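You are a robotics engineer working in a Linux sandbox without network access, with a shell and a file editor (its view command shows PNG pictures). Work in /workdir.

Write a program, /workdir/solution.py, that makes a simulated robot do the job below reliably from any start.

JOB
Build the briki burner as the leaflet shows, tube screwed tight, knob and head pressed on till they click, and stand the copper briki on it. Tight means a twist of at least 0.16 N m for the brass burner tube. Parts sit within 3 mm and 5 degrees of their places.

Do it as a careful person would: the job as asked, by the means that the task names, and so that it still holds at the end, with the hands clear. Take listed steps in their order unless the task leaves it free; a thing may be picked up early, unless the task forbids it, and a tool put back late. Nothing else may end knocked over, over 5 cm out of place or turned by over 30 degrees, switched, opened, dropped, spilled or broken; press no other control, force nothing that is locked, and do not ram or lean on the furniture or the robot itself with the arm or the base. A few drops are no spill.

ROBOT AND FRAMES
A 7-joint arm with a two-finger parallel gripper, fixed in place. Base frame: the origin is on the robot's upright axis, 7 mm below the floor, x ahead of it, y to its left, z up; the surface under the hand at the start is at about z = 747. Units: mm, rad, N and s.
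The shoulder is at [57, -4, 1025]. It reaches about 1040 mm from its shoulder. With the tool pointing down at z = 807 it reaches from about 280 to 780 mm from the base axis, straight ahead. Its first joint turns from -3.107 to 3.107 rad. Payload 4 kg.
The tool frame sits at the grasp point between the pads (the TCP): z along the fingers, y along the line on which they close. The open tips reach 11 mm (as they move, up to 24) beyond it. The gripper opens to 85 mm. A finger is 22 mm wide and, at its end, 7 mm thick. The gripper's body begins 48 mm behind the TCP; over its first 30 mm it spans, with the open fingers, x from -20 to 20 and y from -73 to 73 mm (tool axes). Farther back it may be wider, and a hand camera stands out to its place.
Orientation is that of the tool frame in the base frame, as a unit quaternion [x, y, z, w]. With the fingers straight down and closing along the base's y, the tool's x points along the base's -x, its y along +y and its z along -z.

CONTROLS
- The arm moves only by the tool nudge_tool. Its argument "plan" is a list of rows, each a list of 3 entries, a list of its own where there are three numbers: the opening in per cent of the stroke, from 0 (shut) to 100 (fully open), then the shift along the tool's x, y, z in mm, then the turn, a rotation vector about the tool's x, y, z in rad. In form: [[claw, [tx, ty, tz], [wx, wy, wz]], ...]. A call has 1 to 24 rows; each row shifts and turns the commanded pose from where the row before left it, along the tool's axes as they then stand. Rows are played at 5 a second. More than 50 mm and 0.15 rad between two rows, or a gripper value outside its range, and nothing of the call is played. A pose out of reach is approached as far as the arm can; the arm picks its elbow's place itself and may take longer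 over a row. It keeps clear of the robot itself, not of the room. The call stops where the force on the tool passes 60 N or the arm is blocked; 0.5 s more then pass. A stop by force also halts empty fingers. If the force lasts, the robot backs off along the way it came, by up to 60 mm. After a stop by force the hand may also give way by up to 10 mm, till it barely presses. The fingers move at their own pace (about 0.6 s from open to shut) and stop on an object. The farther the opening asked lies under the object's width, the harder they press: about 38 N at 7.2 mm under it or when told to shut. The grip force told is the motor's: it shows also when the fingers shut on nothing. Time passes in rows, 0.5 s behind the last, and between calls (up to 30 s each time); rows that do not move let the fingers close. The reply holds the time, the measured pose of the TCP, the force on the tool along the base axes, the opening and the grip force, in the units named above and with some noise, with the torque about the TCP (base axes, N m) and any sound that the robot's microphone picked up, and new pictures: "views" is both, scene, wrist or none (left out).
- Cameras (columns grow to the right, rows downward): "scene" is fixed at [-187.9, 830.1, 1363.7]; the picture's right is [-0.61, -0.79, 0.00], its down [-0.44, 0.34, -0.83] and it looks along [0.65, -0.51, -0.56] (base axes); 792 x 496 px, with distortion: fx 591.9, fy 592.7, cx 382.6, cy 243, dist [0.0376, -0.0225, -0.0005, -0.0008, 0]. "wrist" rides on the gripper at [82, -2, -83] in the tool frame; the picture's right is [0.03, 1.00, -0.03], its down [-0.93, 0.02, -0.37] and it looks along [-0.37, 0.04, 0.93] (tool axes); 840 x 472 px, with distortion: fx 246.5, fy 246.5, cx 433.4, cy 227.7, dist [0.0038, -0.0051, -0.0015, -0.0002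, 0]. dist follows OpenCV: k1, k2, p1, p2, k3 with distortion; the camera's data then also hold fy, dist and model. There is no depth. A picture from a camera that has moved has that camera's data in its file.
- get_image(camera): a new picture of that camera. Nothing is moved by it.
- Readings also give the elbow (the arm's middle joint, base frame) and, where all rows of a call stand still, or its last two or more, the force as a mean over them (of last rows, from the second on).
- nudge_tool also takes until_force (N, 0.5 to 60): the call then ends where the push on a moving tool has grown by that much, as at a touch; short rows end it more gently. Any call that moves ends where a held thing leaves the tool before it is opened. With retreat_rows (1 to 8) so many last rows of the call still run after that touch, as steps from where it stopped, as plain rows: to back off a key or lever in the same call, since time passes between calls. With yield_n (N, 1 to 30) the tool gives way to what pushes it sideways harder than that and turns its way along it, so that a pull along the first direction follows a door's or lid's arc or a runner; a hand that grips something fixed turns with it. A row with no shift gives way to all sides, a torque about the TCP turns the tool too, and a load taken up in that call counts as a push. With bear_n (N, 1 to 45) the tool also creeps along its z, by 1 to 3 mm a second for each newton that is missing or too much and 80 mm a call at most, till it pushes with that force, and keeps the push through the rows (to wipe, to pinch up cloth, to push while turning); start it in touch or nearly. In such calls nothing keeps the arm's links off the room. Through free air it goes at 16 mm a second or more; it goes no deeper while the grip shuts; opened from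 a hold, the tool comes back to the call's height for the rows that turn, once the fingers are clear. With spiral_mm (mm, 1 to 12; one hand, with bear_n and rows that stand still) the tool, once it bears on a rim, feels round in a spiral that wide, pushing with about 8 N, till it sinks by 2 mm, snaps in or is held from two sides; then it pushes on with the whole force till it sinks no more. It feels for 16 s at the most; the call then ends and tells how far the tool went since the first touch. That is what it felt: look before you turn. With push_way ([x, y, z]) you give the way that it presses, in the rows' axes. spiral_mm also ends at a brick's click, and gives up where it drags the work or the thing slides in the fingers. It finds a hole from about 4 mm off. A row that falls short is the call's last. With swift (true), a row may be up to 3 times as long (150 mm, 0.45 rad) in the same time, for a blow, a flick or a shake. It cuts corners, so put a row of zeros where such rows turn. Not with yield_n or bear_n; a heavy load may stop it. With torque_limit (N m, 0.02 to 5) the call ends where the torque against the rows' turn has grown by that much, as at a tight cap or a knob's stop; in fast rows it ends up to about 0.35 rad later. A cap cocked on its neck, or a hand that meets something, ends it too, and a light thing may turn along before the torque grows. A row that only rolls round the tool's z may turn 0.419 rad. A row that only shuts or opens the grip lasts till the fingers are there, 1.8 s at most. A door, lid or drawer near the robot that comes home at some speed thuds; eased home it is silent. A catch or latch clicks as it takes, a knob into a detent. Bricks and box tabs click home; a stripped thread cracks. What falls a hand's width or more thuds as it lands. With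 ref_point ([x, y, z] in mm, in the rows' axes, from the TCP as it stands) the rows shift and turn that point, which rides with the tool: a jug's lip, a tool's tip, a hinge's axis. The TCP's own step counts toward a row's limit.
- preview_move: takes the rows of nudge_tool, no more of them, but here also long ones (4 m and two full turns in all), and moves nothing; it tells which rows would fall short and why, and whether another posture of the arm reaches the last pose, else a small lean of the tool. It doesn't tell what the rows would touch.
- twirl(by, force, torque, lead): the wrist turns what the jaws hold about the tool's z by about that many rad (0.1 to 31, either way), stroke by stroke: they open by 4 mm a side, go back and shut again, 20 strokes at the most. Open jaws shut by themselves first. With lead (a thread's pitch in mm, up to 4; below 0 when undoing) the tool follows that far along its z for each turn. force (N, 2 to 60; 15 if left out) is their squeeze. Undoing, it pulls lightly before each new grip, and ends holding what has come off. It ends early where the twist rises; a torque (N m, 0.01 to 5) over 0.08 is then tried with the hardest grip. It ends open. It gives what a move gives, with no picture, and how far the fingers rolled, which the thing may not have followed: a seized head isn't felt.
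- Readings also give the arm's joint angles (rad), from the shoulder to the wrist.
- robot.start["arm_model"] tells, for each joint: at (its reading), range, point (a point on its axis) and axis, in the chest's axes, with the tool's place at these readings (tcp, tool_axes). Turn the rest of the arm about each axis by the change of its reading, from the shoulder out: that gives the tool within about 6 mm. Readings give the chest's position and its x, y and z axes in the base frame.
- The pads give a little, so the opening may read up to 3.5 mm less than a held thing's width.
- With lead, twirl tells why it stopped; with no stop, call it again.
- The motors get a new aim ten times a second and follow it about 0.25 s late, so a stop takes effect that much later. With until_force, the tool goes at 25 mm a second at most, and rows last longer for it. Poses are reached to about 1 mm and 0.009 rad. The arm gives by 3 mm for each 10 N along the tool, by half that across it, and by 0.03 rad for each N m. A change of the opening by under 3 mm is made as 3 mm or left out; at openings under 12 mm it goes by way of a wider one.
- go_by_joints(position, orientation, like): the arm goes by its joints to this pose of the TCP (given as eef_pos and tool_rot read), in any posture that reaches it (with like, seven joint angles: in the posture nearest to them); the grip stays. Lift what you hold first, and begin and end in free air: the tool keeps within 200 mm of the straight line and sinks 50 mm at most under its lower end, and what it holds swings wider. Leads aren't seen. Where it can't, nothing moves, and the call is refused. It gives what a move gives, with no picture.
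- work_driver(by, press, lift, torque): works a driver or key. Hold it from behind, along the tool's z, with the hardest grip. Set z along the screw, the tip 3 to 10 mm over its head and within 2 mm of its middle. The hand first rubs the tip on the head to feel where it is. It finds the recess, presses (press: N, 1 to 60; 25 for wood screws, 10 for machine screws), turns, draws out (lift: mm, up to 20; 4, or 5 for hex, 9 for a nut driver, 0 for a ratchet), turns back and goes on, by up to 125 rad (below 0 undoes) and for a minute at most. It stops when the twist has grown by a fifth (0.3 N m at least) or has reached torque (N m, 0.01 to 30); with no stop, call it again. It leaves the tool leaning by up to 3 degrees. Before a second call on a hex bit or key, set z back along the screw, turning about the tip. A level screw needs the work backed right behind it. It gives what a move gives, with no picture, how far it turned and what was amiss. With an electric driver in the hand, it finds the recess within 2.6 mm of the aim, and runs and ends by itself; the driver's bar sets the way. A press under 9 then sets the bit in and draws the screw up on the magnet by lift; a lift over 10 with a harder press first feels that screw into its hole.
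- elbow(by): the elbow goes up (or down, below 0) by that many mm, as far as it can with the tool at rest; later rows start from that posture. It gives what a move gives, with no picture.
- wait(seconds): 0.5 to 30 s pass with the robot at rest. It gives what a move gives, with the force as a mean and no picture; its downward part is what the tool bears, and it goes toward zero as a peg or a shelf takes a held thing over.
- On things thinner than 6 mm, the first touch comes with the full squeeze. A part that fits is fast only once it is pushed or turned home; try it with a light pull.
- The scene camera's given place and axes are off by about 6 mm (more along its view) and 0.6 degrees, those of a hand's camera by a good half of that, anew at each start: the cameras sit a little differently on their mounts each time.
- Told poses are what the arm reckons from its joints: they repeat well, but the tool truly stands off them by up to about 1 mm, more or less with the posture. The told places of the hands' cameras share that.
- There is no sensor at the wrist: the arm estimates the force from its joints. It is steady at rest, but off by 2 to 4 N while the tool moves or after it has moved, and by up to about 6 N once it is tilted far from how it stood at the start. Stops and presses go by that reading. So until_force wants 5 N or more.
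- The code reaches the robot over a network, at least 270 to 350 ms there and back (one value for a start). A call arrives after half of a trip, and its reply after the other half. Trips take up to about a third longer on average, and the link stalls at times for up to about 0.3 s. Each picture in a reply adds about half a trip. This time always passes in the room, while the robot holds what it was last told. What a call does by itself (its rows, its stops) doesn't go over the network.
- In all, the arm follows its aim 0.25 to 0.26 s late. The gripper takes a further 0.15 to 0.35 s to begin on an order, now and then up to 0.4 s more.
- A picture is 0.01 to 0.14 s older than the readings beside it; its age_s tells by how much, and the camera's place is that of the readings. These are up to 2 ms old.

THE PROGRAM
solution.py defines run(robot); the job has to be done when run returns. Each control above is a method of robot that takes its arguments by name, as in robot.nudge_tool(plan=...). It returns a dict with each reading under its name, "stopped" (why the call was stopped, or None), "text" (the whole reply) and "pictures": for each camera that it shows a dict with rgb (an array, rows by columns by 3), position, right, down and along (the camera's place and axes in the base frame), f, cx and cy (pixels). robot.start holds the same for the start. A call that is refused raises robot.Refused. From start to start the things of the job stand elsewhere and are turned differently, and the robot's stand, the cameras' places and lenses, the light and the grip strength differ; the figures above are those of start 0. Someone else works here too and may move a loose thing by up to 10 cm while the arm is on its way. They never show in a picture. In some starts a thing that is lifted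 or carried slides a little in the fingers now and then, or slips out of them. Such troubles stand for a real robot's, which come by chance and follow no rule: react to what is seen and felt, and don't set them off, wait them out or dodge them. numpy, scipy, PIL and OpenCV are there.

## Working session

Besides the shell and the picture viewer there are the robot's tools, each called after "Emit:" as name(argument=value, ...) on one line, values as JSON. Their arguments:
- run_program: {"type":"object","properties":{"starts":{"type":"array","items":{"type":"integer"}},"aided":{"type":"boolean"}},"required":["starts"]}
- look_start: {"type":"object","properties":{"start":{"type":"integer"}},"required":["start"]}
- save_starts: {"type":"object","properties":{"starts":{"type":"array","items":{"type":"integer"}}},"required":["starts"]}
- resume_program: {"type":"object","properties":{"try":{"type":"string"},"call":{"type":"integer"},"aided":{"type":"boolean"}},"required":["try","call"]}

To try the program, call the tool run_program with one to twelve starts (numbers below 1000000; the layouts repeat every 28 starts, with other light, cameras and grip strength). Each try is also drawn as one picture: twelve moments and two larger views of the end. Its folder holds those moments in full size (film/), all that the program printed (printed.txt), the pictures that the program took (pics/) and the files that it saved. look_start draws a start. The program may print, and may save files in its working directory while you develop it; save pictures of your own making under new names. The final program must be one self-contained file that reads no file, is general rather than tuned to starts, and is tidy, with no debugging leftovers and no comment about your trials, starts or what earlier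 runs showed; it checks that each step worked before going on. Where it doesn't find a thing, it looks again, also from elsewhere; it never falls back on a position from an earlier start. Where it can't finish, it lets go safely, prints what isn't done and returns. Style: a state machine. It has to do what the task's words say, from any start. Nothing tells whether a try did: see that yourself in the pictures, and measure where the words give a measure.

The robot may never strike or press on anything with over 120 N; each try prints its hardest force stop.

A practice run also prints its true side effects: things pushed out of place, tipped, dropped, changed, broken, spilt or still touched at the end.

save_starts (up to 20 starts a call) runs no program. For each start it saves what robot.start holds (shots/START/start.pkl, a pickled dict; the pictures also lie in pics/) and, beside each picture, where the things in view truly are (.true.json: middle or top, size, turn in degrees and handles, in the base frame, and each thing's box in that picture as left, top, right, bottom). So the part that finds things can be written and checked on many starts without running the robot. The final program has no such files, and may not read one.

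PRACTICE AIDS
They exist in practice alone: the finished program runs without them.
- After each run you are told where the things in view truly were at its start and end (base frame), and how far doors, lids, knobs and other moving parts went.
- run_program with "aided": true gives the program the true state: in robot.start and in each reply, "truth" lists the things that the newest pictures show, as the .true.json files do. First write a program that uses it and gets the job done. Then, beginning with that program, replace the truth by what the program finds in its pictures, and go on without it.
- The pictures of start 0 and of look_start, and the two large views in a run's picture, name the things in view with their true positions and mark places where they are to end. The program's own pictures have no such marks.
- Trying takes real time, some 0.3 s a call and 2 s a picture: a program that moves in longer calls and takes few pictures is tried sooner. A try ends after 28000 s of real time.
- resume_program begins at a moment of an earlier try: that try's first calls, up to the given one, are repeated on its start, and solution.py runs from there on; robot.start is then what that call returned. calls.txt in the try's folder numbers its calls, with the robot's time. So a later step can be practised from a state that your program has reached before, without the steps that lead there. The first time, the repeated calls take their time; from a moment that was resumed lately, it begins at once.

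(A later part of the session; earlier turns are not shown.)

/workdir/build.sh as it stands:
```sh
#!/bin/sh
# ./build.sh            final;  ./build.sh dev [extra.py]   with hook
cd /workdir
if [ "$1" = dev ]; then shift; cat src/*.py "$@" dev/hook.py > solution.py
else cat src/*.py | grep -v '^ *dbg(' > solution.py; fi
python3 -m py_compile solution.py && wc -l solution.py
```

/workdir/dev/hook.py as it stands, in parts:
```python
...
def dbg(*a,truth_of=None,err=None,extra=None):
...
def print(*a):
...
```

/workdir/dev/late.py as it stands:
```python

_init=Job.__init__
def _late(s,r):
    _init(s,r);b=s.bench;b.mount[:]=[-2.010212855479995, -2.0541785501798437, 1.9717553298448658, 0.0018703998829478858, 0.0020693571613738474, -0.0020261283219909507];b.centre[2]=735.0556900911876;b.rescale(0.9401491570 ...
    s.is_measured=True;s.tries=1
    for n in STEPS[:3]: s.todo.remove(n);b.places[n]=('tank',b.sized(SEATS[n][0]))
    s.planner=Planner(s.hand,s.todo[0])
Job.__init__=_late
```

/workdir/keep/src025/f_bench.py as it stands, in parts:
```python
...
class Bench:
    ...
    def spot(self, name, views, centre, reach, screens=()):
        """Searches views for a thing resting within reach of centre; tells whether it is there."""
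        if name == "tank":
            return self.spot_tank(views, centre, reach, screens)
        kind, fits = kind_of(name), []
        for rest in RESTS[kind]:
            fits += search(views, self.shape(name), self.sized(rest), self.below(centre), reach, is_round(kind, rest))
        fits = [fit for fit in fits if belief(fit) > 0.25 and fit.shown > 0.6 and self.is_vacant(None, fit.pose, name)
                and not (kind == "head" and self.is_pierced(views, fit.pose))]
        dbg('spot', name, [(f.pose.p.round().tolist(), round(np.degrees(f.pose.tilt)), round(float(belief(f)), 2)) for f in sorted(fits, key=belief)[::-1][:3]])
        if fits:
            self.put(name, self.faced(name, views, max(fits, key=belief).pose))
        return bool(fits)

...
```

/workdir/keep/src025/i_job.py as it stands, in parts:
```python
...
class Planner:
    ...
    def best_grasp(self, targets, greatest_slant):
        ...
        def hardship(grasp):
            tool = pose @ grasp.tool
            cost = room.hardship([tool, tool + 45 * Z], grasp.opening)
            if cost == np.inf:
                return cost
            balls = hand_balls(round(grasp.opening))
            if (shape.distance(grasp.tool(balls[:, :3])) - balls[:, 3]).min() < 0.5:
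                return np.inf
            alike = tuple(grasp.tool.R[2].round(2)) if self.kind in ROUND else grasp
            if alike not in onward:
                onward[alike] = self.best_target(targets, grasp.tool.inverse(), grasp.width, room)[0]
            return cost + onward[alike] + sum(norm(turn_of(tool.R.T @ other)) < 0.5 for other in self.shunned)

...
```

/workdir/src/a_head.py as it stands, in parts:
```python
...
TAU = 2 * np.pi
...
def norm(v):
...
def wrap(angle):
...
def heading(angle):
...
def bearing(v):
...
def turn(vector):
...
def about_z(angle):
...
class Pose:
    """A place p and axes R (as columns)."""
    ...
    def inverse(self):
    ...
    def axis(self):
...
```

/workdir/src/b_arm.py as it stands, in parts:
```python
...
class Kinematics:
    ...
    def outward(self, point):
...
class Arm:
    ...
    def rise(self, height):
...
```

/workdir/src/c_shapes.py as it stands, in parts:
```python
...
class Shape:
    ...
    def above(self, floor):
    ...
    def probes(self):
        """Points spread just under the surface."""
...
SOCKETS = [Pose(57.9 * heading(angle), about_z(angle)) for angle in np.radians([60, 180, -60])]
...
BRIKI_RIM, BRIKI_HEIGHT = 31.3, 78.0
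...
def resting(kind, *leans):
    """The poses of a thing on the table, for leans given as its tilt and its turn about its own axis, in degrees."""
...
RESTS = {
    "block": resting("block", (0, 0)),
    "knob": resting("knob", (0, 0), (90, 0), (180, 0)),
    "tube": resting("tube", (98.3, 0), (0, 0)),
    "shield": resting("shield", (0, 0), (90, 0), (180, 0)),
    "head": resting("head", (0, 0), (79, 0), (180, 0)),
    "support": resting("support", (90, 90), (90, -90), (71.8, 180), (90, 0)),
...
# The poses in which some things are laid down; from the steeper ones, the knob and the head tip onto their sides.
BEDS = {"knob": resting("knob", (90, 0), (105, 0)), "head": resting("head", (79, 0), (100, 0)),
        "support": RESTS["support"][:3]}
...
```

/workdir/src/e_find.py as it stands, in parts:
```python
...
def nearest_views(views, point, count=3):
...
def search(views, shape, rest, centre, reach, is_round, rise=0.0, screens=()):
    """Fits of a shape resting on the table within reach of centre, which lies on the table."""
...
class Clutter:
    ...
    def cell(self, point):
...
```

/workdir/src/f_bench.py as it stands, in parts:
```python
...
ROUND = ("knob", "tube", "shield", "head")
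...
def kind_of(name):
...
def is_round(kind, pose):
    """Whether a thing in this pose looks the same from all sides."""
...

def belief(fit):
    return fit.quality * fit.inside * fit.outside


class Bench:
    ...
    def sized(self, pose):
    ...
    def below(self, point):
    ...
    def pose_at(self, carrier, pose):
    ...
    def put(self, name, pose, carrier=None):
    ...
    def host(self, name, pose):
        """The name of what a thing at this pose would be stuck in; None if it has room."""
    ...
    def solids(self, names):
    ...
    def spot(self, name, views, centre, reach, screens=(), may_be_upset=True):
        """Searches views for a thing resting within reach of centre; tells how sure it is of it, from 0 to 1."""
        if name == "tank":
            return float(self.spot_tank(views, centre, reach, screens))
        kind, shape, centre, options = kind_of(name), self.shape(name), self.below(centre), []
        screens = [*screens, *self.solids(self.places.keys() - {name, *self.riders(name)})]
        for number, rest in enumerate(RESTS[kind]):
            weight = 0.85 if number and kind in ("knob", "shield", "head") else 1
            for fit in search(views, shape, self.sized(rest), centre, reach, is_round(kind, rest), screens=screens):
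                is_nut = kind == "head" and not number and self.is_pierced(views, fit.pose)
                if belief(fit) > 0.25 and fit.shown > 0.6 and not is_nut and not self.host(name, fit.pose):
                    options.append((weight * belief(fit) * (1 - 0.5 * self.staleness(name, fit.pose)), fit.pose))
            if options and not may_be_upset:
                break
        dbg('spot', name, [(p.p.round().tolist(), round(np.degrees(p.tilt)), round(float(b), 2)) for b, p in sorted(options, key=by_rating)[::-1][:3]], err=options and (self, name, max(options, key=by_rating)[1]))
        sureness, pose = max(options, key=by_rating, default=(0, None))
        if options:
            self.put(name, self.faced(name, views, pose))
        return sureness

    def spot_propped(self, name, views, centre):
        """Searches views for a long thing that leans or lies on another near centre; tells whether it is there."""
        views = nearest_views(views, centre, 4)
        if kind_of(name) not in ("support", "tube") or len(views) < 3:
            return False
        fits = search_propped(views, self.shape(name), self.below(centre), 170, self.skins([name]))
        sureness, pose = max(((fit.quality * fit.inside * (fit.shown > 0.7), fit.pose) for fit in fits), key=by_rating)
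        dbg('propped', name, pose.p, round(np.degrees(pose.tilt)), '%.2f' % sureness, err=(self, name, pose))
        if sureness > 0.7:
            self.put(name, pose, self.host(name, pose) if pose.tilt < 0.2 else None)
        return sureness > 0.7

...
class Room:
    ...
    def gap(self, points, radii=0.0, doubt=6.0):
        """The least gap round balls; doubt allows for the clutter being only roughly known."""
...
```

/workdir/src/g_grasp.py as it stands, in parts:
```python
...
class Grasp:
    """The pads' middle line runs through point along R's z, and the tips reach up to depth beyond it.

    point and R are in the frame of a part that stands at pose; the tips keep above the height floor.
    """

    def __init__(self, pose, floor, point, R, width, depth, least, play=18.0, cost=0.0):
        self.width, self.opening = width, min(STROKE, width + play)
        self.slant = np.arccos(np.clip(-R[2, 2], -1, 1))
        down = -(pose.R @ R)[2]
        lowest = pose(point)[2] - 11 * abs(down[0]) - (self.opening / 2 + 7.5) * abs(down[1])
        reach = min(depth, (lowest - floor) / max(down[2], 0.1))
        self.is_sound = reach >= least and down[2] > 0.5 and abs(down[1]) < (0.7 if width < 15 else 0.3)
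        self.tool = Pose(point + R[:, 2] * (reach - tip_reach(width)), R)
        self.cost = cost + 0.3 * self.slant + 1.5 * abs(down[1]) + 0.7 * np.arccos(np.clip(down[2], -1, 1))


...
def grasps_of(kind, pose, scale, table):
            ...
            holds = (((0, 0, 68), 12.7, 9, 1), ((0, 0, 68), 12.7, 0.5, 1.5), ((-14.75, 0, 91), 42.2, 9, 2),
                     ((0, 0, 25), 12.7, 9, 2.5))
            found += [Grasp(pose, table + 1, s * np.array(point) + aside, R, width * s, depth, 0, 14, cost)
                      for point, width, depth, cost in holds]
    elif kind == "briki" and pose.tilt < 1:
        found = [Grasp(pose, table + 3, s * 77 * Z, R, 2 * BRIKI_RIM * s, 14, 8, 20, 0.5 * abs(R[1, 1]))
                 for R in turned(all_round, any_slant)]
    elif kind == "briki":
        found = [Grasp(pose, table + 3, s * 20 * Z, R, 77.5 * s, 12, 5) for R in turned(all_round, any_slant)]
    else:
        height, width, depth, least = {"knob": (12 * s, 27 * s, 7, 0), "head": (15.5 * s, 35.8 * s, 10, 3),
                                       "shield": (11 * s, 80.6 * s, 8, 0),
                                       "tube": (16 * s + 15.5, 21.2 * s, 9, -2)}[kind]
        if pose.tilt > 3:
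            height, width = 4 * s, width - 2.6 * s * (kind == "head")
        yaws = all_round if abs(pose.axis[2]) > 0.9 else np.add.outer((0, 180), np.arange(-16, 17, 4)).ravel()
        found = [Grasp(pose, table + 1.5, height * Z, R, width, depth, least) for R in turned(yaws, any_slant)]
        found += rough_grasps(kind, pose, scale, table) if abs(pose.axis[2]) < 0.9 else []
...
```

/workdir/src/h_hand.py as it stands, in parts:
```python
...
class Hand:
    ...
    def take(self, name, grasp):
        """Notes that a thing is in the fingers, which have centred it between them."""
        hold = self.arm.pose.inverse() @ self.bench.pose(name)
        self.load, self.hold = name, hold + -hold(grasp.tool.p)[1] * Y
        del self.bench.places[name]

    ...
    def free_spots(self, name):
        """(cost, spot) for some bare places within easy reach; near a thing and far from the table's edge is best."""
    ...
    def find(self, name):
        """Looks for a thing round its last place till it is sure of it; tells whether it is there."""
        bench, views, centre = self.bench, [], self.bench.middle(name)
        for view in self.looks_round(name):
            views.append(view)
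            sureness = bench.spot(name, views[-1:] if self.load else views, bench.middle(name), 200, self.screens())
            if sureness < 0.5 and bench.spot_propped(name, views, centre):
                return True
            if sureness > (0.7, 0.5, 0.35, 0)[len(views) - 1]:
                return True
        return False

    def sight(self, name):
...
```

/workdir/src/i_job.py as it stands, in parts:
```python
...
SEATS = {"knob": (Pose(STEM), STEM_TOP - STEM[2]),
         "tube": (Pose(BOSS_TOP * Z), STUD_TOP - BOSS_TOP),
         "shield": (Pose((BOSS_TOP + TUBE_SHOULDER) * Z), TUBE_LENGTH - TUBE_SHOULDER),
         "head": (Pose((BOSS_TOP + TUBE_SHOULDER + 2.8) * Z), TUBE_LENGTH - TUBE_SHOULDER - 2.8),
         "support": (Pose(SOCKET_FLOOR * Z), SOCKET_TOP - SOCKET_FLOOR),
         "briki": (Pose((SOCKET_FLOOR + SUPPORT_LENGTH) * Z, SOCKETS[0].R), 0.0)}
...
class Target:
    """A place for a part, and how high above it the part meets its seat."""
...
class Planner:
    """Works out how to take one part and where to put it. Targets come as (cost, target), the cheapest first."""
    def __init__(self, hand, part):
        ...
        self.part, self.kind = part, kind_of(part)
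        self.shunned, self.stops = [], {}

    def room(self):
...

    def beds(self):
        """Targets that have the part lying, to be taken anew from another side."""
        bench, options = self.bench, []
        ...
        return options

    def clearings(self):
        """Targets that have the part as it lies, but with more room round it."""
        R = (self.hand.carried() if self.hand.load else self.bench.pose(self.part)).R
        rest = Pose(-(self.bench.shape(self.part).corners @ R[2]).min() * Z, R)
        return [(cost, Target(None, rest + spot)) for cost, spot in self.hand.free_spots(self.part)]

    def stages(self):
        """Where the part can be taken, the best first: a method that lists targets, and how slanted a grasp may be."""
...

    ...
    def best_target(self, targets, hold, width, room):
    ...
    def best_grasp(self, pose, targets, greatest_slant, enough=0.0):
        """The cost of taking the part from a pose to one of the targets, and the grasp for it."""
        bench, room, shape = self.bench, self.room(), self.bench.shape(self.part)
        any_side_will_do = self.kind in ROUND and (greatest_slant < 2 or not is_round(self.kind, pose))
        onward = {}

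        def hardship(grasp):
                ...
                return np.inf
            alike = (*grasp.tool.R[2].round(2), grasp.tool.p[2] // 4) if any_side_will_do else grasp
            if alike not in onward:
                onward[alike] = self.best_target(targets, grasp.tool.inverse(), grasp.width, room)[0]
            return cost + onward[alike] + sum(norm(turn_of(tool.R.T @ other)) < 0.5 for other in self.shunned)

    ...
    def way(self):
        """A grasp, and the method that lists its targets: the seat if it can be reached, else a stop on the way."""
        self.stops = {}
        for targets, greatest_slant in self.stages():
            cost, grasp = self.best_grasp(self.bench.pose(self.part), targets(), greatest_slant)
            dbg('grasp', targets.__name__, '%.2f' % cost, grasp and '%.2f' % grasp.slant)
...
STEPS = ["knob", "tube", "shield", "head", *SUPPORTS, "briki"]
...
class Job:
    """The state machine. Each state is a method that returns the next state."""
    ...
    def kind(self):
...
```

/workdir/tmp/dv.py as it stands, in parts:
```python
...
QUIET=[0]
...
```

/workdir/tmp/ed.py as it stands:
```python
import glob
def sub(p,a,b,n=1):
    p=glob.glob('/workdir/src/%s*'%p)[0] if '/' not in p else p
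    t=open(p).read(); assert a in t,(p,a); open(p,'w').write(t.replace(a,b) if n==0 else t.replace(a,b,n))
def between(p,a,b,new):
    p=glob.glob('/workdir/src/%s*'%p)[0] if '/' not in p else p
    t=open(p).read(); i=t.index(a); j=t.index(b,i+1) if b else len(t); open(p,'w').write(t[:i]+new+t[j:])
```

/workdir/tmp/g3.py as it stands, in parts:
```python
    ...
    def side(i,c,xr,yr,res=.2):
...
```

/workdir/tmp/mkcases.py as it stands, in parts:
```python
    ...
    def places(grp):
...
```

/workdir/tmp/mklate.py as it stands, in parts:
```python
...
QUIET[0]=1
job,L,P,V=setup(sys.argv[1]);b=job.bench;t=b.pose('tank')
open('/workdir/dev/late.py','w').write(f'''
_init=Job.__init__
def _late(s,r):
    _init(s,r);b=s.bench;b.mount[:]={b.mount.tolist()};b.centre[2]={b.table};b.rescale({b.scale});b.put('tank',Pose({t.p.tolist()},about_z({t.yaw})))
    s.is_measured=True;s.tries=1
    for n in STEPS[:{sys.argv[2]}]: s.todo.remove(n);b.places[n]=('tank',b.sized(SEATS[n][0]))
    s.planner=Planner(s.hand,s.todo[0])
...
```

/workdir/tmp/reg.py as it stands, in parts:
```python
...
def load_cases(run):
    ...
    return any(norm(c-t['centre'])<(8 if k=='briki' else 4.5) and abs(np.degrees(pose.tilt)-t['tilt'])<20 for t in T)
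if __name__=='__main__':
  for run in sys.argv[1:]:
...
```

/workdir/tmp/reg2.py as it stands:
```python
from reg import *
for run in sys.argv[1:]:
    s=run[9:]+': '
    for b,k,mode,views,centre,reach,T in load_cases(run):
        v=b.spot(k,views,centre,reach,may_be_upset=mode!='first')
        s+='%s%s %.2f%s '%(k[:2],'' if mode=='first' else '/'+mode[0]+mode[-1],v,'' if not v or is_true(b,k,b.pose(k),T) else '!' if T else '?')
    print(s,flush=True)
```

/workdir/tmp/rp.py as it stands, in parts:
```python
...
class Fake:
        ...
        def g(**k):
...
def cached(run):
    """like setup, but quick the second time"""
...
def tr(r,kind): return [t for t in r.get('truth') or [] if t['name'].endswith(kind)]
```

View /workdir/tmp/a.png

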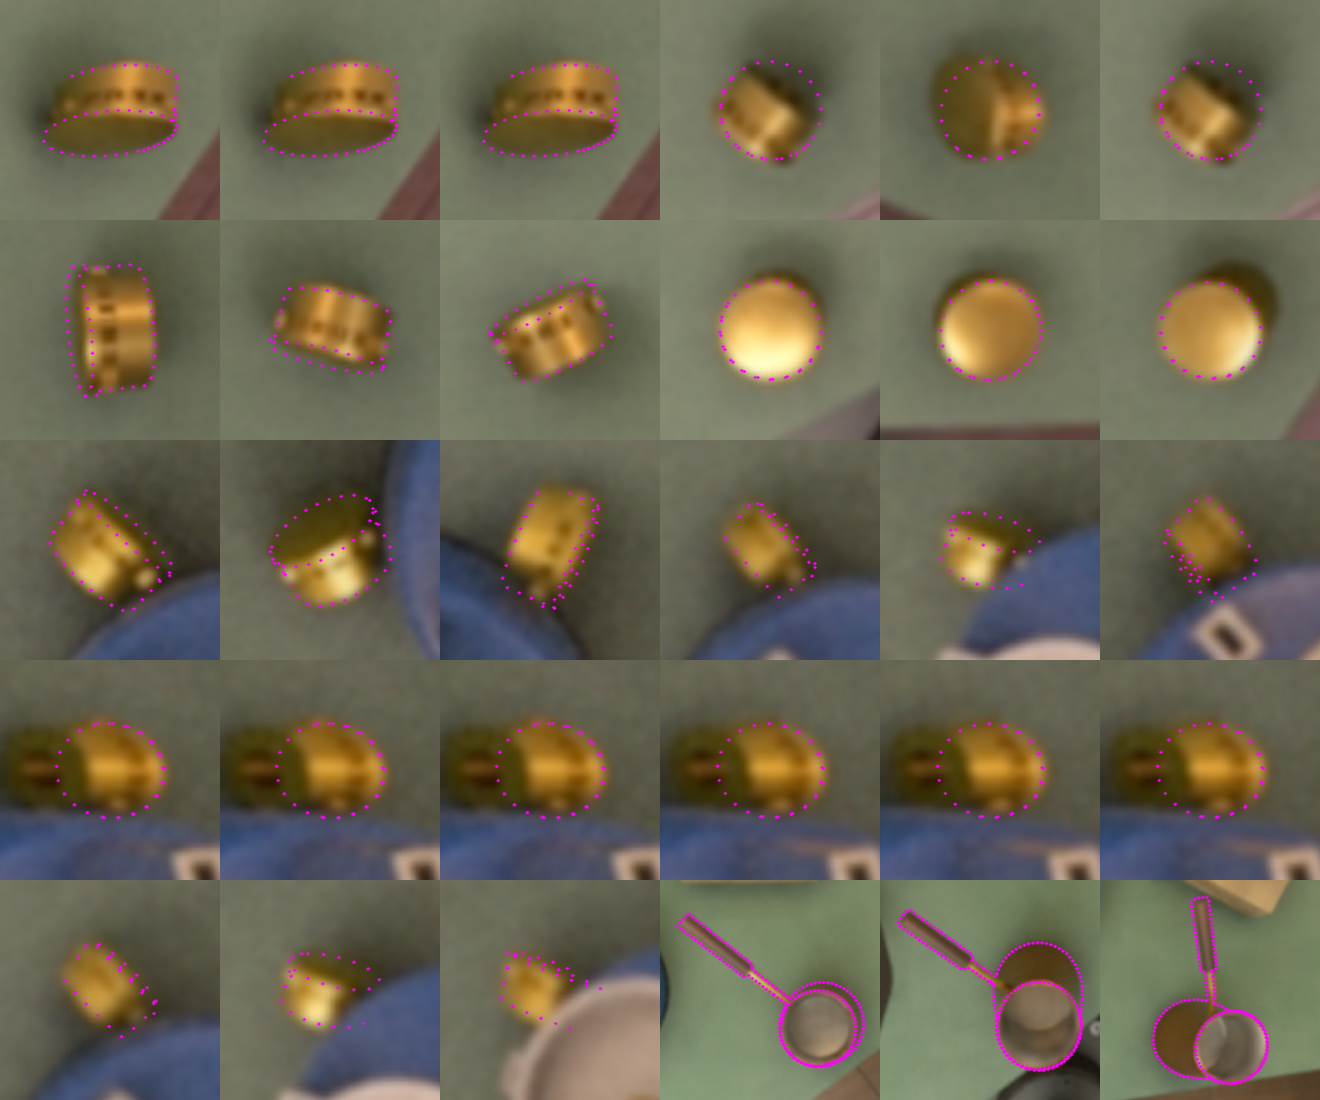

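```bash
cd /workdir/tmp && cat > reg4.py <<'E'
from reg import *
for run in sys.argv[1:]:
    for b,k,mode,views,centre,reach,T in load_cases(run):
        if k!='head' or not T: continue
        sc=b.solids([n for n in b.places if n!=k]);c=b.below(T[0]['centre']);s=''
        rests=[RESTS['head'][0],RESTS['head'][1],RESTS['head'][1]+-1.3*Z,*resting('head',(84,0)),RESTS['head'][2]]
        for floor in (15,3):
            shape=b.shape(k).above(floor)
            s+=' | '+' '.join('%.2f'%max([belief(f)*(f.shown>.5) for f in search(views,shape,b.sized(r),c,30,is_round(k,r),screens=sc)],default=0) for r in rests)
        print('%-4s %-8s tilt %3d'%(run[9:],mode,T[0]['tilt']),s,flush=True)
E
export OMP_NUM_THREADS=1 OPENBLAS_NUM_THREADS=1; echo 030_start81 043_start128 026_start72 045_start135 045_start133 | xargs -n1 -P2 python3 reg4.py | sort -s -k1,1
```

```text
128  first    tilt   0  | 0.89 0.40 0.42 0.38 0.69 | 0.83 0.46 0.45 0.39 0.71
128  round1   tilt  79  | 0.81 0.77 0.78 0.50 0.15 | 0.78 0.77 0.79 0.58 0.50
128  round4   tilt  79  | 0.37 0.64 0.67 0.59 0.24 | 0.25 0.55 0.55 0.50 0.22
128  survey6  tilt  79  | 0.31 0.67 0.71 0.65 0.20 | 0.28 0.65 0.68 0.63 0.21
128  round1   tilt  79  | 0.00 0.00 0.00 0.00 0.00 | 0.00 0.00 0.00 0.00 0.00
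128  round4   tilt  79  | 0.77 0.76 0.71 0.58 0.17 | 0.74 0.76 0.76 0.60 0.56
128  round1   tilt  79  | 0.00 0.00 0.00 0.00 0.00 | 0.00 0.00 0.00 0.00 0.00
128  round4   tilt  79  | 0.71 0.69 0.61 0.66 0.18 | 0.72 0.62 0.62 0.60 0.56
128  survey6  tilt  79  | 0.35 0.64 0.70 0.63 0.23 | 0.36 0.63 0.65 0.61 0.25
128  round1   tilt  79  | 0.00 0.00 0.00 0.00 0.00 | 0.00 0.00 0.00 0.00 0.00
128  round4   tilt  79  | 0.00 0.00 0.00 0.00 0.00 | 0.00 0.00 0.00 0.00 0.00
133  first    tilt   0  | 0.88 0.36 0.40 0.32 0.58 | 0.74 0.40 0.40 0.35 0.55
133  round1   tilt 180  | 0.72 0.31 0.32 0.29 0.85 | 0.72 0.61 0.61 0.58 0.78
133  round3   tilt 180  | 0.71 0.26 0.23 0.21 0.92 | 0.67 0.36 0.35 0.25 0.87
133  round1   tilt 180  | 0.96 0.28 0.30 0.19 0.96 | 0.87 0.21 0.20 0.14 0.96
133  round4   tilt 180  | 0.92 0.23 0.26 0.24 0.93 | 0.88 0.25 0.20 0.21 0.90
133  survey6  tilt 180  | 0.98 0.40 0.42 0.34 0.97 | 0.92 0.45 0.42 0.38 0.87
133  round1   tilt 180  | 0.96 0.27 0.28 0.20 0.96 | 0.91 0.21 0.21 0.14 0.96
133  round4   tilt 180  | 0.93 0.23 0.24 0.22 0.96 | 0.88 0.26 0.25 0.22 0.91
133  survey6  tilt 180  | 0.96 0.38 0.40 0.42 0.97 | 0.95 0.41 0.41 0.39 0.92
133  round1   tilt 180  | 0.94 0.27 0.27 0.21 0.96 | 0.91 0.20 0.20 0.15 0.96
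133  round4   tilt 180  | 0.93 0.23 0.22 0.20 0.99 | 0.86 0.25 0.23 0.20 0.94
133  round1   tilt 180  | 0.96 0.29 0.32 0.23 0.96 | 0.96 0.22 0.23 0.16 0.96
133  round4   tilt 180  | 0.93 0.24 0.24 0.22 0.99 | 0.89 0.23 0.24 0.20 0.93
135  first    tilt   0  | 0.84 0.27 0.30 0.25 0.54 | 0.69 0.29 0.29 0.25 0.53
135  round1   tilt   0  | 0.75 0.20 0.20 0.16 0.46 | 0.58 0.18 0.17 0.14 0.45
72   first    tilt   0  | 0.88 0.34 0.35 0.32 0.70 | 0.72 0.33 0.32 0.33 0.63
72   round1   tilt   0  | 0.85 0.39 0.35 0.31 0.54 | 0.73 0.36 0.36 0.29 0.52
72   round1   tilt   0  | 0.82 0.44 0.39 0.43 0.63 | 0.78 0.44 0.44 0.47 0.57
72   round4   tilt   0  | 0.83 0.47 0.43 0.38 0.65 | 0.76 0.42 0.43 0.41 0.60
72   survey6  tilt   0  | 0.95 0.36 0.36 0.34 0.66 | 0.84 0.34 0.33 0.28 0.64
81   first    tilt   0  | 0.89 0.40 0.39 0.32 0.71 | 0.84 0.36 0.39 0.31 0.66
81   round1   tilt  79  | 0.00 0.00 0.00 0.00 0.00 | 0.00 0.00 0.00 0.00 0.00
81   round4   tilt  79  | 0.40 0.77 0.63 0.81 0.50 | 0.50 0.74 0.75 0.78 0.48
81   survey6  tilt  79  | 0.54 0.62 0.73 0.61 0.33 | 0.47 0.64 0.73 0.63 0.38
81   round1   tilt  83  | 0.22 0.43 0.45 0.59 0.13 | 0.20 0.51 0.54 0.48 0.25
81   round3   tilt  83  | 0.24 0.47 0.48 0.57 0.28 | 0.25 0.47 0.49 0.50 0.29
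81   survey6  tilt   0  | 0.91 0.40 0.44 0.37 0.66 | 0.80 0.41 0.41 0.36 0.60
```

```bash
cd /workdir/tmp && python3 - <<'E'
from ed import *
sub('c_','resting("head", (0, 0), (79, 0), (180, 0))','resting("head", (0, 0), (81, 0), (180, 0))')
sub('c_','resting("head", (79, 0), (100, 0))','resting("head", (81, 0), (100, 0))')
sub('f_','weight = 0.85 if number and kind in ("knob", "shield", "head") else 1','weight = 0.85 if rest.tilt > 3 else 1')
sub('f_','for number, rest in enumerate(RESTS[kind]):','for rest in RESTS[kind]:')
sub('f_','is_nut = kind == "head" and not number and','is_nut = kind == "head" and not rest.tilt and')
sub('f_','fit.shown > 0.6 and not is_nut','fit.shown > 0.55 and not is_nut')
sub('h_','''            if sureness > (0.7, 0.5, 0.35, 0)[len(views) - 1]:
                return True
        return False
''','''            if sureness > (0.9, 0.9, 0.5, 0.35)[len(nearest_views(views, bench.middle(name)))]:
                break
        return sureness > 0
''')
sub('f_','''def belief(fit):''','''def rolled(kind, pose, way):
    """The same pose for a round thing, but with its x axis rolled towards a way."""
    if kind not in ROUND or abs(way @ pose.axis) > 0.999:
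        return pose
    return pose @ Pose(R=about_z(bearing(way @ pose.R)))


def belief(fit):''')
sub('f_','self.put(name, pose, self.host(name, pose) if pose.tilt < 0.2 else None)','self.put(name, rolled(name, pose, -Z), self.host(name, pose) if pose.tilt < 0.2 else None)')
sub('h_','self.load, self.hold = name, hold + -hold(grasp.tool.p)[1] * Y','self.load, self.hold = name, rolled(name, hold + -hold(grasp.tool.p)[1] * Y, Z)')
sub('i_','''        any_side_will_do = self.kind in ROUND and (greatest_slant < 2 or not is_round(self.kind, pose))
''','')
sub('i_','if any_side_will_do else grasp','if self.kind in ROUND else grasp')
sub('i_','self.best_target(targets, grasp.tool.inverse(), grasp.width, room)','self.best_target(targets, rolled(self.kind, grasp.tool.inverse(), Z), grasp.width, room)')
between('i_','    def clearings(self):','    def stages','''    def clearings(self):
        """Targets that have the part tilted as it was found, but within easy reach and with more room round it."""
        corners = self.bench.shape(self.part).corners
        return self.laid([Pose(-(corners @ self.found.R[2]).min() * Z, self.found.R)])

''')
between('i_','    def beds(self):','    def clearings','''    def laid(self, rests):
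        """Targets that have the part resting on a free spot in one of these ways, but not pointing outward."""
        middle, options = self.bench.shape(self.part).probes.mean(0), []
        yaws = np.outer((1.9, 2.4, 1.5, 2.9, 1.0), (1, -1)).ravel()
        for (cost, spot), rest, yaw in itertools.product(self.hand.free_spots(self.part), rests, yaws):
            pose = Pose(spot, about_z(self.kinematics.outward(spot) + yaw - bearing(rest.axis))) @ rest
            options.append((cost, Target(None, pose + (spot - pose(middle)) * [1, 1, 0])))
        return options

    def beds(self):
        """Targets that have the part lying, to be taken anew from another side."""
        rests = BEDS.get(self.kind, RESTS[self.kind])
        return self.laid([self.bench.sized(rest) for rest in rests if abs(rest.axis[2]) < 0.5])

''')
sub('i_','self.shunned, self.stops = [], {}','self.found, self.shunned, self.stops = None, [], {}')
sub('i_','''        self.stops = {}
        for targets''','''        self.found, self.stops = self.bench.pose(self.part), {}
        for targets''')
sub('i_','self.best_grasp(self.bench.pose(self.part), targets(), greatest_slant)','self.best_grasp(self.found, targets(), greatest_slant)')
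E
cat > t67.py <<'E'
from rp import *
import sys
job,L,P,V=cached(sys.argv[1]);b=job.bench;first=dict(b.places)
def seat(n):
    b.places=dict(first)
    for i,k in enumerate(STEPS[:n]): b.places[k]=('tank',b.sized((SOCKETS[i-4] if i>3 else Pose())@SEATS[kind_of(k)][0]))
def chain(kind,pose,tag=''):
    seat(STEPS.index(kind));pl=Planner(job.hand,kind);s='';t0=time.time();QUIET[0]=1;place=(None,pose)
    for i in range(5):
        b.places[kind]=place;pose=b.pose(kind)
        try: g,tg=pl.way()
        except Setback: s+=' NONE';break
        tool=pose@g.tool;del b.places[kind];job.hand.load=kind;job.hand.hold=h=rolled(kind,g.tool.inverse(),Z);job.hand.carried=lambda:pose
        c,t=pl.best_target(tg(),h,g.width,pl.room());job.hand.load=None
        if t is None: s+=' NOTARGET';break
        place=t.place;t2=b.pose_at(*place)@h.inverse()
        s+=' > %s(w%.0f sl%.0f lean %.0f/%.0f tilt %.0f c%.1f)'%(tg.__name__,g.width,np.degrees(g.slant),180-np.degrees(tool.tilt),180-np.degrees(t2.tilt),np.degrees(place[1].tilt),c)
        if tg.__name__=='seats': break
        if kind in ('head','knob') and 1.65<place[1].tilt<2: place=(None,Pose(b.below(place[1].p),about_z(bearing(place[1].axis)))@b.sized(RESTS[kind][1]))
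    print(kind,tag,s,'%.0fs'%(time.time()-t0),flush=True)
if __name__=='__main__':
    rng=np.random.default_rng(int(sys.argv[2]))
    for a in sys.argv[3:]:
        kind,k,*xy=a.split(',');kind=kind.replace('_',' ')
        while 1:
            r,an,y=rng.uniform(350,900),rng.uniform(.1,1.1),rng.uniform(0,TAU)
            p=b.below(job.kinematics.shoulder+r*heading(an))
            if xy: p=b.below([float(xy[0]),float(xy[1])]);y=np.radians(float(xy[2]))-an
            pose=Pose(p,about_z(an+y))@b.sized(RESTS[kind_of(kind)][int(k)]);seat(STEPS.index(kind))
            if xy or b.clutter.to_edge[b.clutter.cell(p)]>30 and job.hand.room(kind).gap(pose(b.shape(kind).skin),0,0)>2 and not b.host(kind,pose) and b.clutter.heights[b.clutter.cell(p)]==0: break
        chain(kind,pose,'rest%s %s r%.0f yaw%.0f'%(k,p[:2].round(),norm((p-job.kinematics.shoulder)[:2]),np.degrees(wrap(an+y-job.kinematics.outward(p)))))
E
export OMP_NUM_THREADS=1 OPENBLAS_NUM_THREADS=1
timeout 500 python3 t67.py 045_start133 0 head,2,412,731,0 head,2 head,2 head,1 head,1 knob,2 knob,2 knob,1 shield,2 shield,2 shield,1 tube,0 > o1.txt &
python3 - <<'E'
from rp import *
job,L,P,V=cached('045_start141');b=job.bench
ks=[k for k in range(len(P)) if 'survey' in P[k][0]][6:12]
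b.spot('briki',[V(k) for k in ks],np.array([835,354,0]),100);p=b.pose('briki');print(p.p,p.R,np.degrees(bearing(p.axis)),[np.allclose(r.R[2],p.R[2]) for r in RESTS['briki']])
E
wait; cat o1.txt
```

```text
spot briki [([833.0, 353.0, 771.0], 97, 0.7), ([834.0, 353.0, 771.0], 97, 0.69), ([835.0, 355.0, 771.0], 97, 0.45)]
[833.5  353.16 770.75] [[-0.82  0.08  0.56]
 [-0.54  0.2  -0.82]
 [-0.17 -0.98 -0.12]] -55.50477213858098 [False, False, True, False, False]
head rest2 [412. 731.] r811 yaw-64  > beds(w34 sl158 lean 22/57 tilt 100 c1.1) > stands(w36 sl68 lean 13/68 tilt 0 c0.3) > seats(w36 sl0 lean 0/0 tilt 0 c0.0) 5s
head rest2 [522. 504.] r684 yaw-164  > beds(w34 sl165 lean 15/65 tilt 100 c0.8) > stands(w36 sl68 lean 13/68 tilt 0 c0.3) > seats(w36 sl0 lean 0/0 tilt 0 c0.0) 3s
head rest2 [315. 367.] r447 yaw-165  > beds(w34 sl142 lean 38/42 tilt 100 c0.3) > stands(w36 sl60 lean 21/60 tilt 0 c0.1) > seats(w36 sl0 lean 0/0 tilt 0 c0.0) 8s
head rest1 [506. 257.] r515 yaw10  > stands(w36 sl68 lean 18/68 tilt 0 c0.6) > seats(w36 sl0 lean 0/0 tilt 0 c0.0) 1s
head rest1 [360. 292.] r418 yaw-127  > stands(w36 sl52 lean 28/52 tilt 0 c0.3) > seats(w36 sl0 lean 0/0 tilt 0 c0.0) 1s
knob rest2 [669. 320.] r688 yaw-1  NONE 1s
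knob rest2 [703. 342.] r729 yaw49  > beds(w27 sl172 lean 8/68 tilt 105 c1.5) > seats(w27 sl38 lean 52/38 tilt 0 c0.8) 2s
knob rest1 [665. 437.] r747 yaw112  > beds(w33 sl180 lean 10/9 tilt 90 c0.6) > stands(w27 sl68 lean 25/68 tilt 0 c0.7) > seats(w27 sl0 lean 0/0 tilt 0 c0.4) 16s
shield rest2 [296. 318.] r396 yaw-77  > beds(w82 sl165 lean 15/75 tilt 90 c10.6) > seats(w82 sl38 lean 53/38 tilt 0 c0.1) 17s
shield rest2 [330. 399.] r482 yaw21  > beds(w82 sl150 lean 30/60 tilt 90 c10.3) > beds(w82 sl90 lean 0/0 tilt 90 c10.1) > seats(w82 sl38 lean 53/38 tilt 0 c0.1) 102s
shield rest1 [578. 133.] r535 yaw162  > beds(w82 sl90 lean 0/0 tilt 90 c10.6) > seats(w82 sl38 lean 52/38 tilt 0 c0.1) 92s
tube rest0 [805. 256.] r788 yaw19  > beds(w22 sl128 lean 33/29 tilt 98 c1.3) > stands(w22 sl60 lean 38/60 tilt 0 c0.1) > seats(w22 sl0 lean 0/0 tilt 0 c0.2) 9s
```

```bash
cd /workdir/tmp && python3 - <<'E'
from ed import *
sub('g_','''    point and R are in the frame of a part that stands at pose; the tips keep above the height floor.
    """

    def __init__(self, pose, floor, point, R, width, depth, least, play=18.0, cost=0.0):''','''    point and R are in the frame of a part that stands at pose; the tips keep above the height floor.
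    slope is the most that the line on which the fingers close may rise.
    """

    def __init__(self, pose, floor, point, R, width, depth, least, play=18.0, cost=0.0, slope=0.3):''')
sub('g_','(0.7 if width < 15 else 0.3)','(0.7 if width < 15 else slope)')
sub('g_','''        found = [Grasp(pose, table + 3, s * 20 * Z, R, 77.5 * s, 12, 5) for R in turned(all_round, any_slant)]
''','''        found = [Grasp(pose, table + 1.5, s * 20 * Z, R, 77.5 * s, depth, 3, cost=cost, slope=0.7)
                 for R in turned(any_slant, any_slant) for depth, cost in ((12, 0), (5, 0.5))]
        found += [Grasp(pose, table + 1.5, s * 39 * Z, about_z(roll) @ turn(side * X), s * BRIKI_HEIGHT, -12, -18, cost=2)
                  for roll in np.radians(any_slant) for side in (TAU / 4, -TAU / 4)]
''')
E
export OMP_NUM_THREADS=1 OPENBLAS_NUM_THREADS=1
timeout 560 python3 t67.py 045_start141 0 briki,2,833.5,353.2,-55.5 briki,1 briki,2 briki,3 briki,4 briki,1 briki,2 > o1.txt &
timeout 560 python3 t67.py 045_start133 1 briki,1 briki,2 briki,3 briki,4 briki,1 briki,2; wait; cat o1.txt
```

```text
briki rest1 [374. 548.] r632 yaw52  > stands(w79 sl68 lean 34/68 tilt 0 c0.1) > seats(w64 sl0 lean 0/0 tilt 0 c0.1) 1s
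briki rest2 [395. 412.] r531 yaw109  > stands(w79 sl68 lean 40/68 tilt 0 c0.2) > seats(w64 sl0 lean 0/0 tilt 0 c0.1) 2s
briki rest3 [643. 139.] r599 yaw145  > stands(w79 sl68 lean 31/68 tilt 0 c0.4) > seats(w64 sl0 lean 0/0 tilt 0 c0.1) 2s
briki rest4 [545. 130.] r502 yaw-11  > stands(w79 sl68 lean 30/68 tilt 0 c0.5) > seats(w64 sl0 lean 0/0 tilt 0 c0.0) 2s
briki rest1 [679. 136.] r634 yaw-136  > stands(w79 sl68 lean 30/68 tilt 0 c0.4) > seats(w64 sl0 lean 0/0 tilt 0 c0.1) 1s
briki rest2 [361. 219.] r372 yaw165  > stands(w79 sl68 lean 38/68 tilt 0 c0.5) > seats(w64 sl0 lean 0/0 tilt 0 c0.0) 1s
briki rest2 [834. 353.] r850 yaw-80  > beds(w68 sl90 lean 33/16 tilt 97 c0.4) > stands(w68 sl45 lean 52/45 tilt 0 c0.3) > seats(w55 sl8 lean 8/8 tilt 0 c0.0) 12s
briki rest1 [522. 504.] r684 yaw-164  > beds(w68 sl98 lean 3/15 tilt 97 c0.0) > stands(w68 sl45 lean 54/45 tilt 0 c0.3) > seats(w55 sl8 lean 8/8 tilt 0 c0.1) 10s
briki rest2 [670. 320.] r688 yaw-1  > beds(w68 sl98 lean 3/3 tilt 97 c0.1) > stands(w68 sl52 lean 45/52 tilt 0 c0.4) > seats(w55 sl0 lean 0/0 tilt 0 c0.0) 18s
briki rest3 [703. 342.] r729 yaw49  > beds(w68 sl112 lean 16/23 tilt 97 c0.1) > stands(w68 sl52 lean 45/52 tilt 0 c0.2) > seats(w55 sl8 lean 8/8 tilt 0 c0.0) 8s
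briki rest4 [666. 437.] r747 yaw112  > stands(w68 sl52 lean 45/52 tilt 0 c0.2) > seats(w55 sl8 lean 8/8 tilt 0 c0.0) 2s
briki rest1 [399. 516.] r617 yaw-24  > beds(w68 sl75 lean 30/30 tilt 97 c0.2) > stands(w68 sl60 lean 45/60 tilt 0 c0.8) > seats(w55 sl0 lean 0/0 tilt 0 c0.1) 18s
briki rest2 [673. 287.] r677 yaw141  > beds(w68 sl98 lean 10/10 tilt 97 c0.1) > stands(w68 sl52 lean 45/52 tilt 0 c0.1) > seats(w55 sl8 lean 8/8 tilt 0 c0.0) 26s
```

```bash
cd /workdir/tmp && python3 - <<'E'
from ed import *
sub('./mklate.py',"for n in STEPS[:{sys.argv[2]}]: s.todo.remove(n);b.places[n]=('tank',b.sized(SEATS[n][0]))","for i,n in enumerate(STEPS[:{sys.argv[2]}]): s.todo.remove(n);b.places[n]=('tank',b.sized((SOCKETS[i-4] if i>3 else Pose())@SEATS[kind_of(n)][0]))")
sub('./mklate.py',"t=b.pose('tank')\n","t=b.pose('tank')\nif len(sys.argv)>3:\n    tt=[x for r in L if r['time']<float(sys.argv[3]) for x in tr(r,'tank')][-1];t=Pose(b.below(tt['centre']),about_z(np.radians(tt['yaw']-90)))\n")
E
grep -n -B2 -A2 "left the tool" ../runs/045_start141/out.txt | cut -c1-200; grep -nE " 6[23][0-9]\.[0-9]" ../runs/045_start141/calls.txt | cut -c1-120; python3 mklate.py 045_start141 7 630; cd .. && ./build.sh dev dev/late.py
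```

```text
402-STATE carry briki
403-  #187 swing<travel<carry  t629 [736.4, 376.5, 908.2] F [-0.8, -0.5, 1.7] w 0.0 q3 0.03
404:      | stopped: the held thing left the tool; the commanded pose is now the measured one
405-PRINT briki: it slipped out of the fingers
406-STATE recover briki
239:239 622.1 s nudge_tool
240:240 624.2 s nudge_tool
241:241 625.8 s nudge_tool
242:242 628.6 s go_by_joints
243:243 629.8 s nudge_tool
244:244 631.6 s nudge_tool
245:245 633.1 s nudge_tool
246:246 633.4 s get_image
2172 solution.py
```

Emit:
resume_program(try="045_start141", call=244, aided=true)

```text
start 141: the program ran to its end; ended at 724 s after 35 calls; force stops 0; side effects: none; picture: runs/046_start141/film.png
truly, at the start (base frame, mm): blue burner tank middle [495.0, 357.0, 768.0], turned -21.0 degrees; steel wind shield middle [461.0, 621.0, 742.0], turned -132.0 degrees; black pot support middle [640.0, 158.0, 784.0], turned -9.0 degrees; black pot support middle [645.0, 194.0, 784.0], turned -9.0 degrees; black pot support middle [651.0, 231.0, 784.0], turned -9.0 degrees; copper briki middle [847.0, 307.0, 783.0], turned -98.0 degrees; black valve knob middle [495.0, 522.0, 744.0], turned -3.0 degrees; brass burner tube middle [610.0, 431.0, 746.0], turned -96.0 degrees; brass burner head middle [536.0, 200.0, 744.0], turned -139.0 degrees; small parts block middle [660.0, 192.0, 747.0], turned -9.0 degrees
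truly, at the end (base frame, mm): blue burner tank middle [495.0, 357.0, 768.0], turned -21.0 degrees; steel wind shield middle [495.0, 357.0, 837.0], turned 161.0 degrees; black pot support middle [509.0, 392.0, 819.0], turned 68.0 degrees; black pot support middle [458.0, 351.0, 819.0], turned -171.0 degrees; copper briki middle [519.0, 327.0, 909.0], turned -50.0 degrees; black valve knob middle [479.0, 315.0, 789.0], turned -8.0 degrees; brass burner tube middle [495.0, 357.0, 817.0], turned -107.0 degrees; brass burner head middle [495.0, 357.0, 842.0], turned -164.0 degrees; pepper mill middle [365.0, 496.0, 825.0], turned 101.0 degrees
```

```bash
cd /workdir && cut -c1-170 runs/046_start141/out.txt | tail -75
```

```text
STATE survey briki
  #1 go<move<survey  t633 [788.5, 364.8, 1064.1] F [-0.9, -0.7, 0.3] w 0.0 q3 0.03
  #2 swing<survey<survey  t637 [428.6, 288.6, 1073.3] F [-0.7, 0.1, 1.2] w 0.0 q3 -0.03
  #3 swing<survey<survey  t640 [521.0, 80.9, 1072.9] F [-0.5, 0.8, -1.0] w 0.0 q3 -0.00
  #4 swing<survey<survey  t642 [664.7, 128.4, 1061.5] F [-1.3, 0.0, 0.3] w 0.0 q3 -0.01
  #5 swing<survey<survey  t645 [559.7, 362.9, 1061.6] F [-1.5, -1.4, 0.8] w 0.0 q3 -0.03
  #6 swing<survey<survey  t647 [368.7, 535.2, 1061.5] F [-1.0, -1.9, 0.1] w 0.0 q3 0.01
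  #7 swing<survey<survey  t650 [249.7, 426.9, 1073.2] F [-0.6, -0.2, 0.1] w 0.0 q3 -0.05
STATE take_stock briki
spot drum (array([494.39, 357.09, 734.96]), np.float64(0.29784001870720384))
tank [0. 0. 0. 0.] q 0.00 n 0 shown 0.00 ERR [-0.6  0.1  0. ] 0.0 tilt 0
drum [-0.45 -0.19  0.    0.  ] q 0.93 n 98 in 0.90
tank [0. 0. 0. 0.] q 0.00 n 0 shown 0.00 ERR [-0.6  0.1  0. ] 120.0 tilt 0
drum [-0.36 -0.11  0.    0.  ] q 0.92 n 96 in 0.87
spot block [([659.0, 192.0, 735.0], 0, 0.88), ([659.0, 192.0, 735.0], 0, 0.88), ([659.0, 192.0, 735.0], 0, 0.88)] 
slots [0.03 0.03 0.03]
spot briki [([832.0, 360.0, 735.0], 0, 0.6), ([832.0, 360.0, 735.0], 0, 0.41), ([802.0, 354.0, 771.0], 97, 0.26)] ERR [-0.9  0.1  0.5] 0.3 tilt 0
STATE choose briki
grasp seats 1.05 0.52
STATE approach briki
  #8 grip<approach  t682 [250.2, 427.3, 1073.1] F [-0.6, -0.4, 0.1] w 75.1 q3 -0.05
  #9 swing<travel<approach  t687 [830.4, 358.1, 917.6] F [-0.9, 2.6, -0.6] w 75.1 q3 -0.05
sight briki [-0.31  0.43  0.    0.  ] q 0.80 in 0.97 shown 0.86 ERR [-1.2  0.6  0.5] 0.1 tilt 0
  #10 go<move<approach  t689 [830.1, 358.2, 852.8] F [-1.8, -0.4, 1.4] w 75.1 q3 -0.06
sight briki [ 0.39  0.81  0.   -0.03] q 0.83 in 0.97 shown 0.73 ERR [-0.8  1.4  0.5] -0.5 tilt 0
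STATE pick briki
  #11 go<move<pick  t690 [830.6, 359.7, 842.9] F [-1.4, -0.9, 0.7] w 75.1 q3 -0.06
  #12 go<feel<pick {'until_force': 10} t694 [830.6, 359.0, 807.2] F [-1.2, 0.5, 0.8] w 75.1 q3 -0.07
  #13 grip<pick  t696 [830.4, 359.0, 808.0] F [-1.0, 1.4, 1.4] w 53.5 q3 -0.07
  #14 go<move<rise  t698 [830.4, 359.1, 852.8] F [-1.4, -0.9, -3.0] w 53.5 q3 -0.06
STATE carry briki
  #15 swing<travel<carry  t702 [493.3, 353.8, 959.3] F [0.5, 1.4, -1.8] w 53.5 q3 0.02
   TRUE briki [ 0.1  -0.01  0.83] tilt 0 vs 0 w 53.5
tank [0. 0. 0. 0.] q 0.00 n 0 shown 0.00 ERR [-0.6  0.1  0. ] 0.0 tilt 0
drum [-0.18  0.13  0.    0.  ] q 1.00 n 44 in 0.83
STATE lower briki
  #16 go<feel<lower {'until_force': 9} t704 [493.4, 353.6, 953.5] F [0.4, -0.2, -0.3] w 53.5 q3 0.00
  #17 go<feel<lower {'until_force': 7.0} t705 [493.9, 353.9, 947.6] F [-0.9, -1.0, -1.7] w 53.5 q3 -0.00
  #18 go<feel<lower {'until_force': 7.0} t708 [492.7, 354.2, 934.4] F [0.0, -0.6, -1.8] w 53.5 q3 -0.03
      | stopped in row 8: the force on the tool changed by as much as was asked; the commanded pose now lies on the row's line, as far along as the tool got
height 0.2 entry 0.0
   TRUE briki [-0.04 -0.28 -0.41] tilt 0 vs 0 w 53.5
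STATE release briki
  #19 grip<release  t709 [492.7, 354.2, 934.5] F [-0.6, -0.1, 0.1] w 61.6 q3 -0.03
  #20 go<move<rise  t711 [492.7, 353.7, 984.3] F [-1.0, 1.1, 0.2] w 61.6 q3 0.02
STATE check briki
seated briki [-0.72  0.94  0.    0.01] q 0.85 in 0.94 shown 0.67 1 ERR [-0.5  1.4  0.7] -1.2 tilt 0
  #21 swing<travel<look_at  t716 [457.9, 319.7, 1053.1] F [0.1, 0.3, 0.6] w 61.6 q3 0.02
seated briki [-0.76  0.74  0.   -0.01] q 0.84 in 0.96 shown 0.82 2 ERR [-0.5  1.2  0.7] -0.8 tilt 0
  #22 swing<travel<look_at  t721 [497.4, 355.6, 1080.4] F [-0.8, -0.8, 1.5] w 61.6 q3 -0.03
centre [ 0.12 -0.02  0.    0.  ] q 0.99 n 154 in 0.91 ERR [-0.5  0.1  0. ] 0.0 tilt 0
seated briki [-0.92  0.7   0.    0.01] q 0.80 in 0.97 shown 0.86 3 ERR [-0.6  1.2  0.7] -0.6 tilt 0
check [-0.92  0.7   0.  ] False
STATE go_on briki
PRINT briki: in its place
STATE finish briki
  #23 go<move<rise  t724 [496.9, 355.3, 1134.9] F [-1.0, 0.0, 1.3] w 61.6 q3 -0.03
PRINT The burner is built and the briki stands on it.
```

View /workdir/runs/046_start141/film.png

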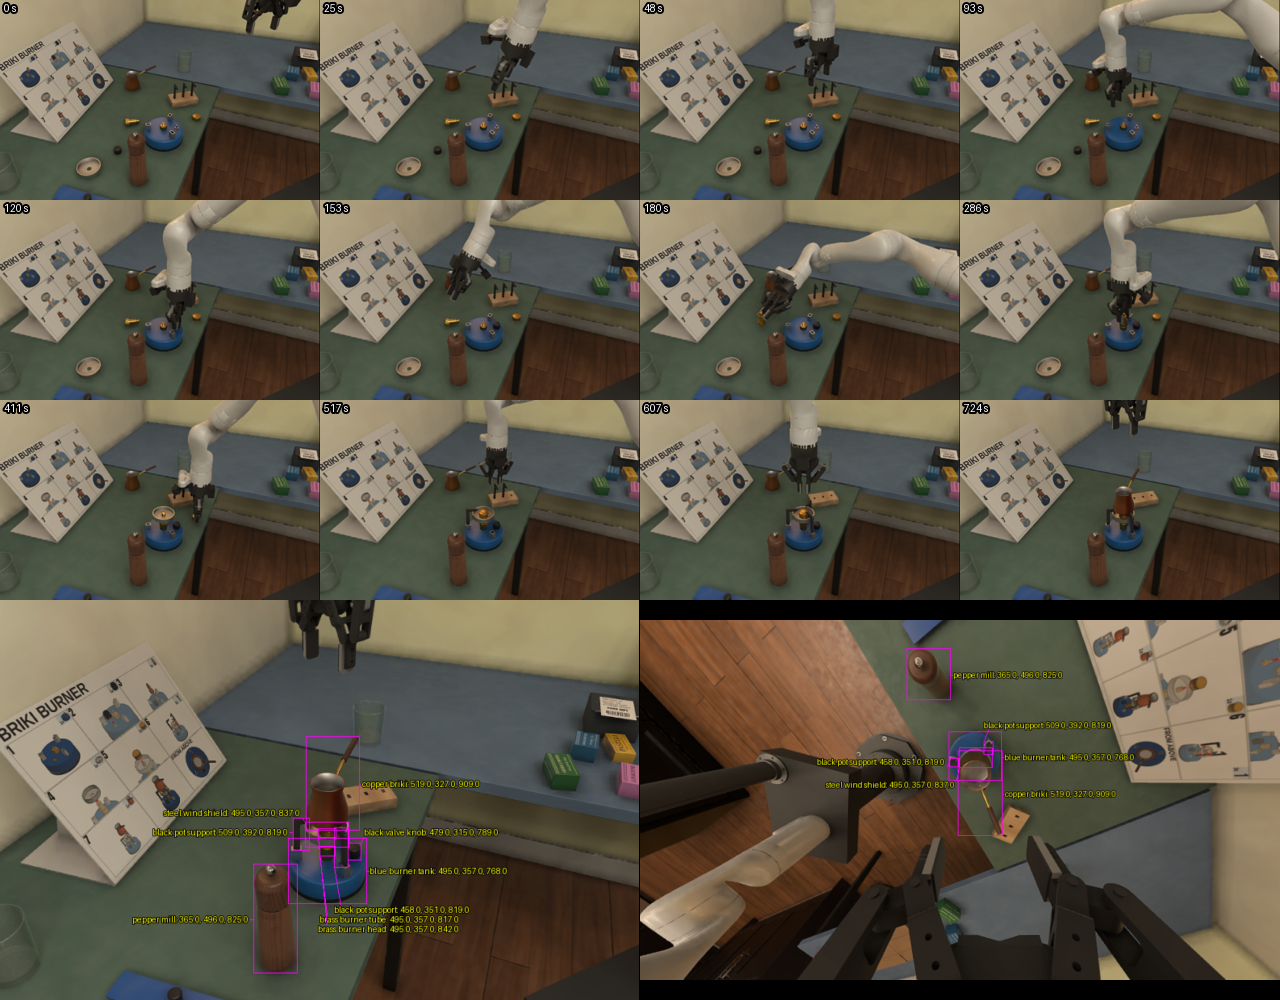

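```bash
cd /workdir && cat > dev/lay.py <<'E'

_stages=Planner.stages
_laid=[]
_way=Planner.way
def _way1(s):
    if _laid: return _way(s)
    _laid.append(1);s.found=s.bench.pose(s.part)
    s.awkwardness=lambda t:3*abs(wrap(bearing(t.place[1].axis)-s.kinematics.outward(t.place[1].p)))
    c,g=s.best_grasp(s.found,s.beds(),np.pi,6);dbg('LAY',c,g and g.slant)
    return g,s.beds
Planner.way=_way1
_rel=Job.release
def release(s):
    s.planner.__dict__.pop('awkwardness',None);return _rel(s)
Job.release=release
E
./build.sh dev dev/late.py dev/lay.py
```

```text
2187 solution.py
```

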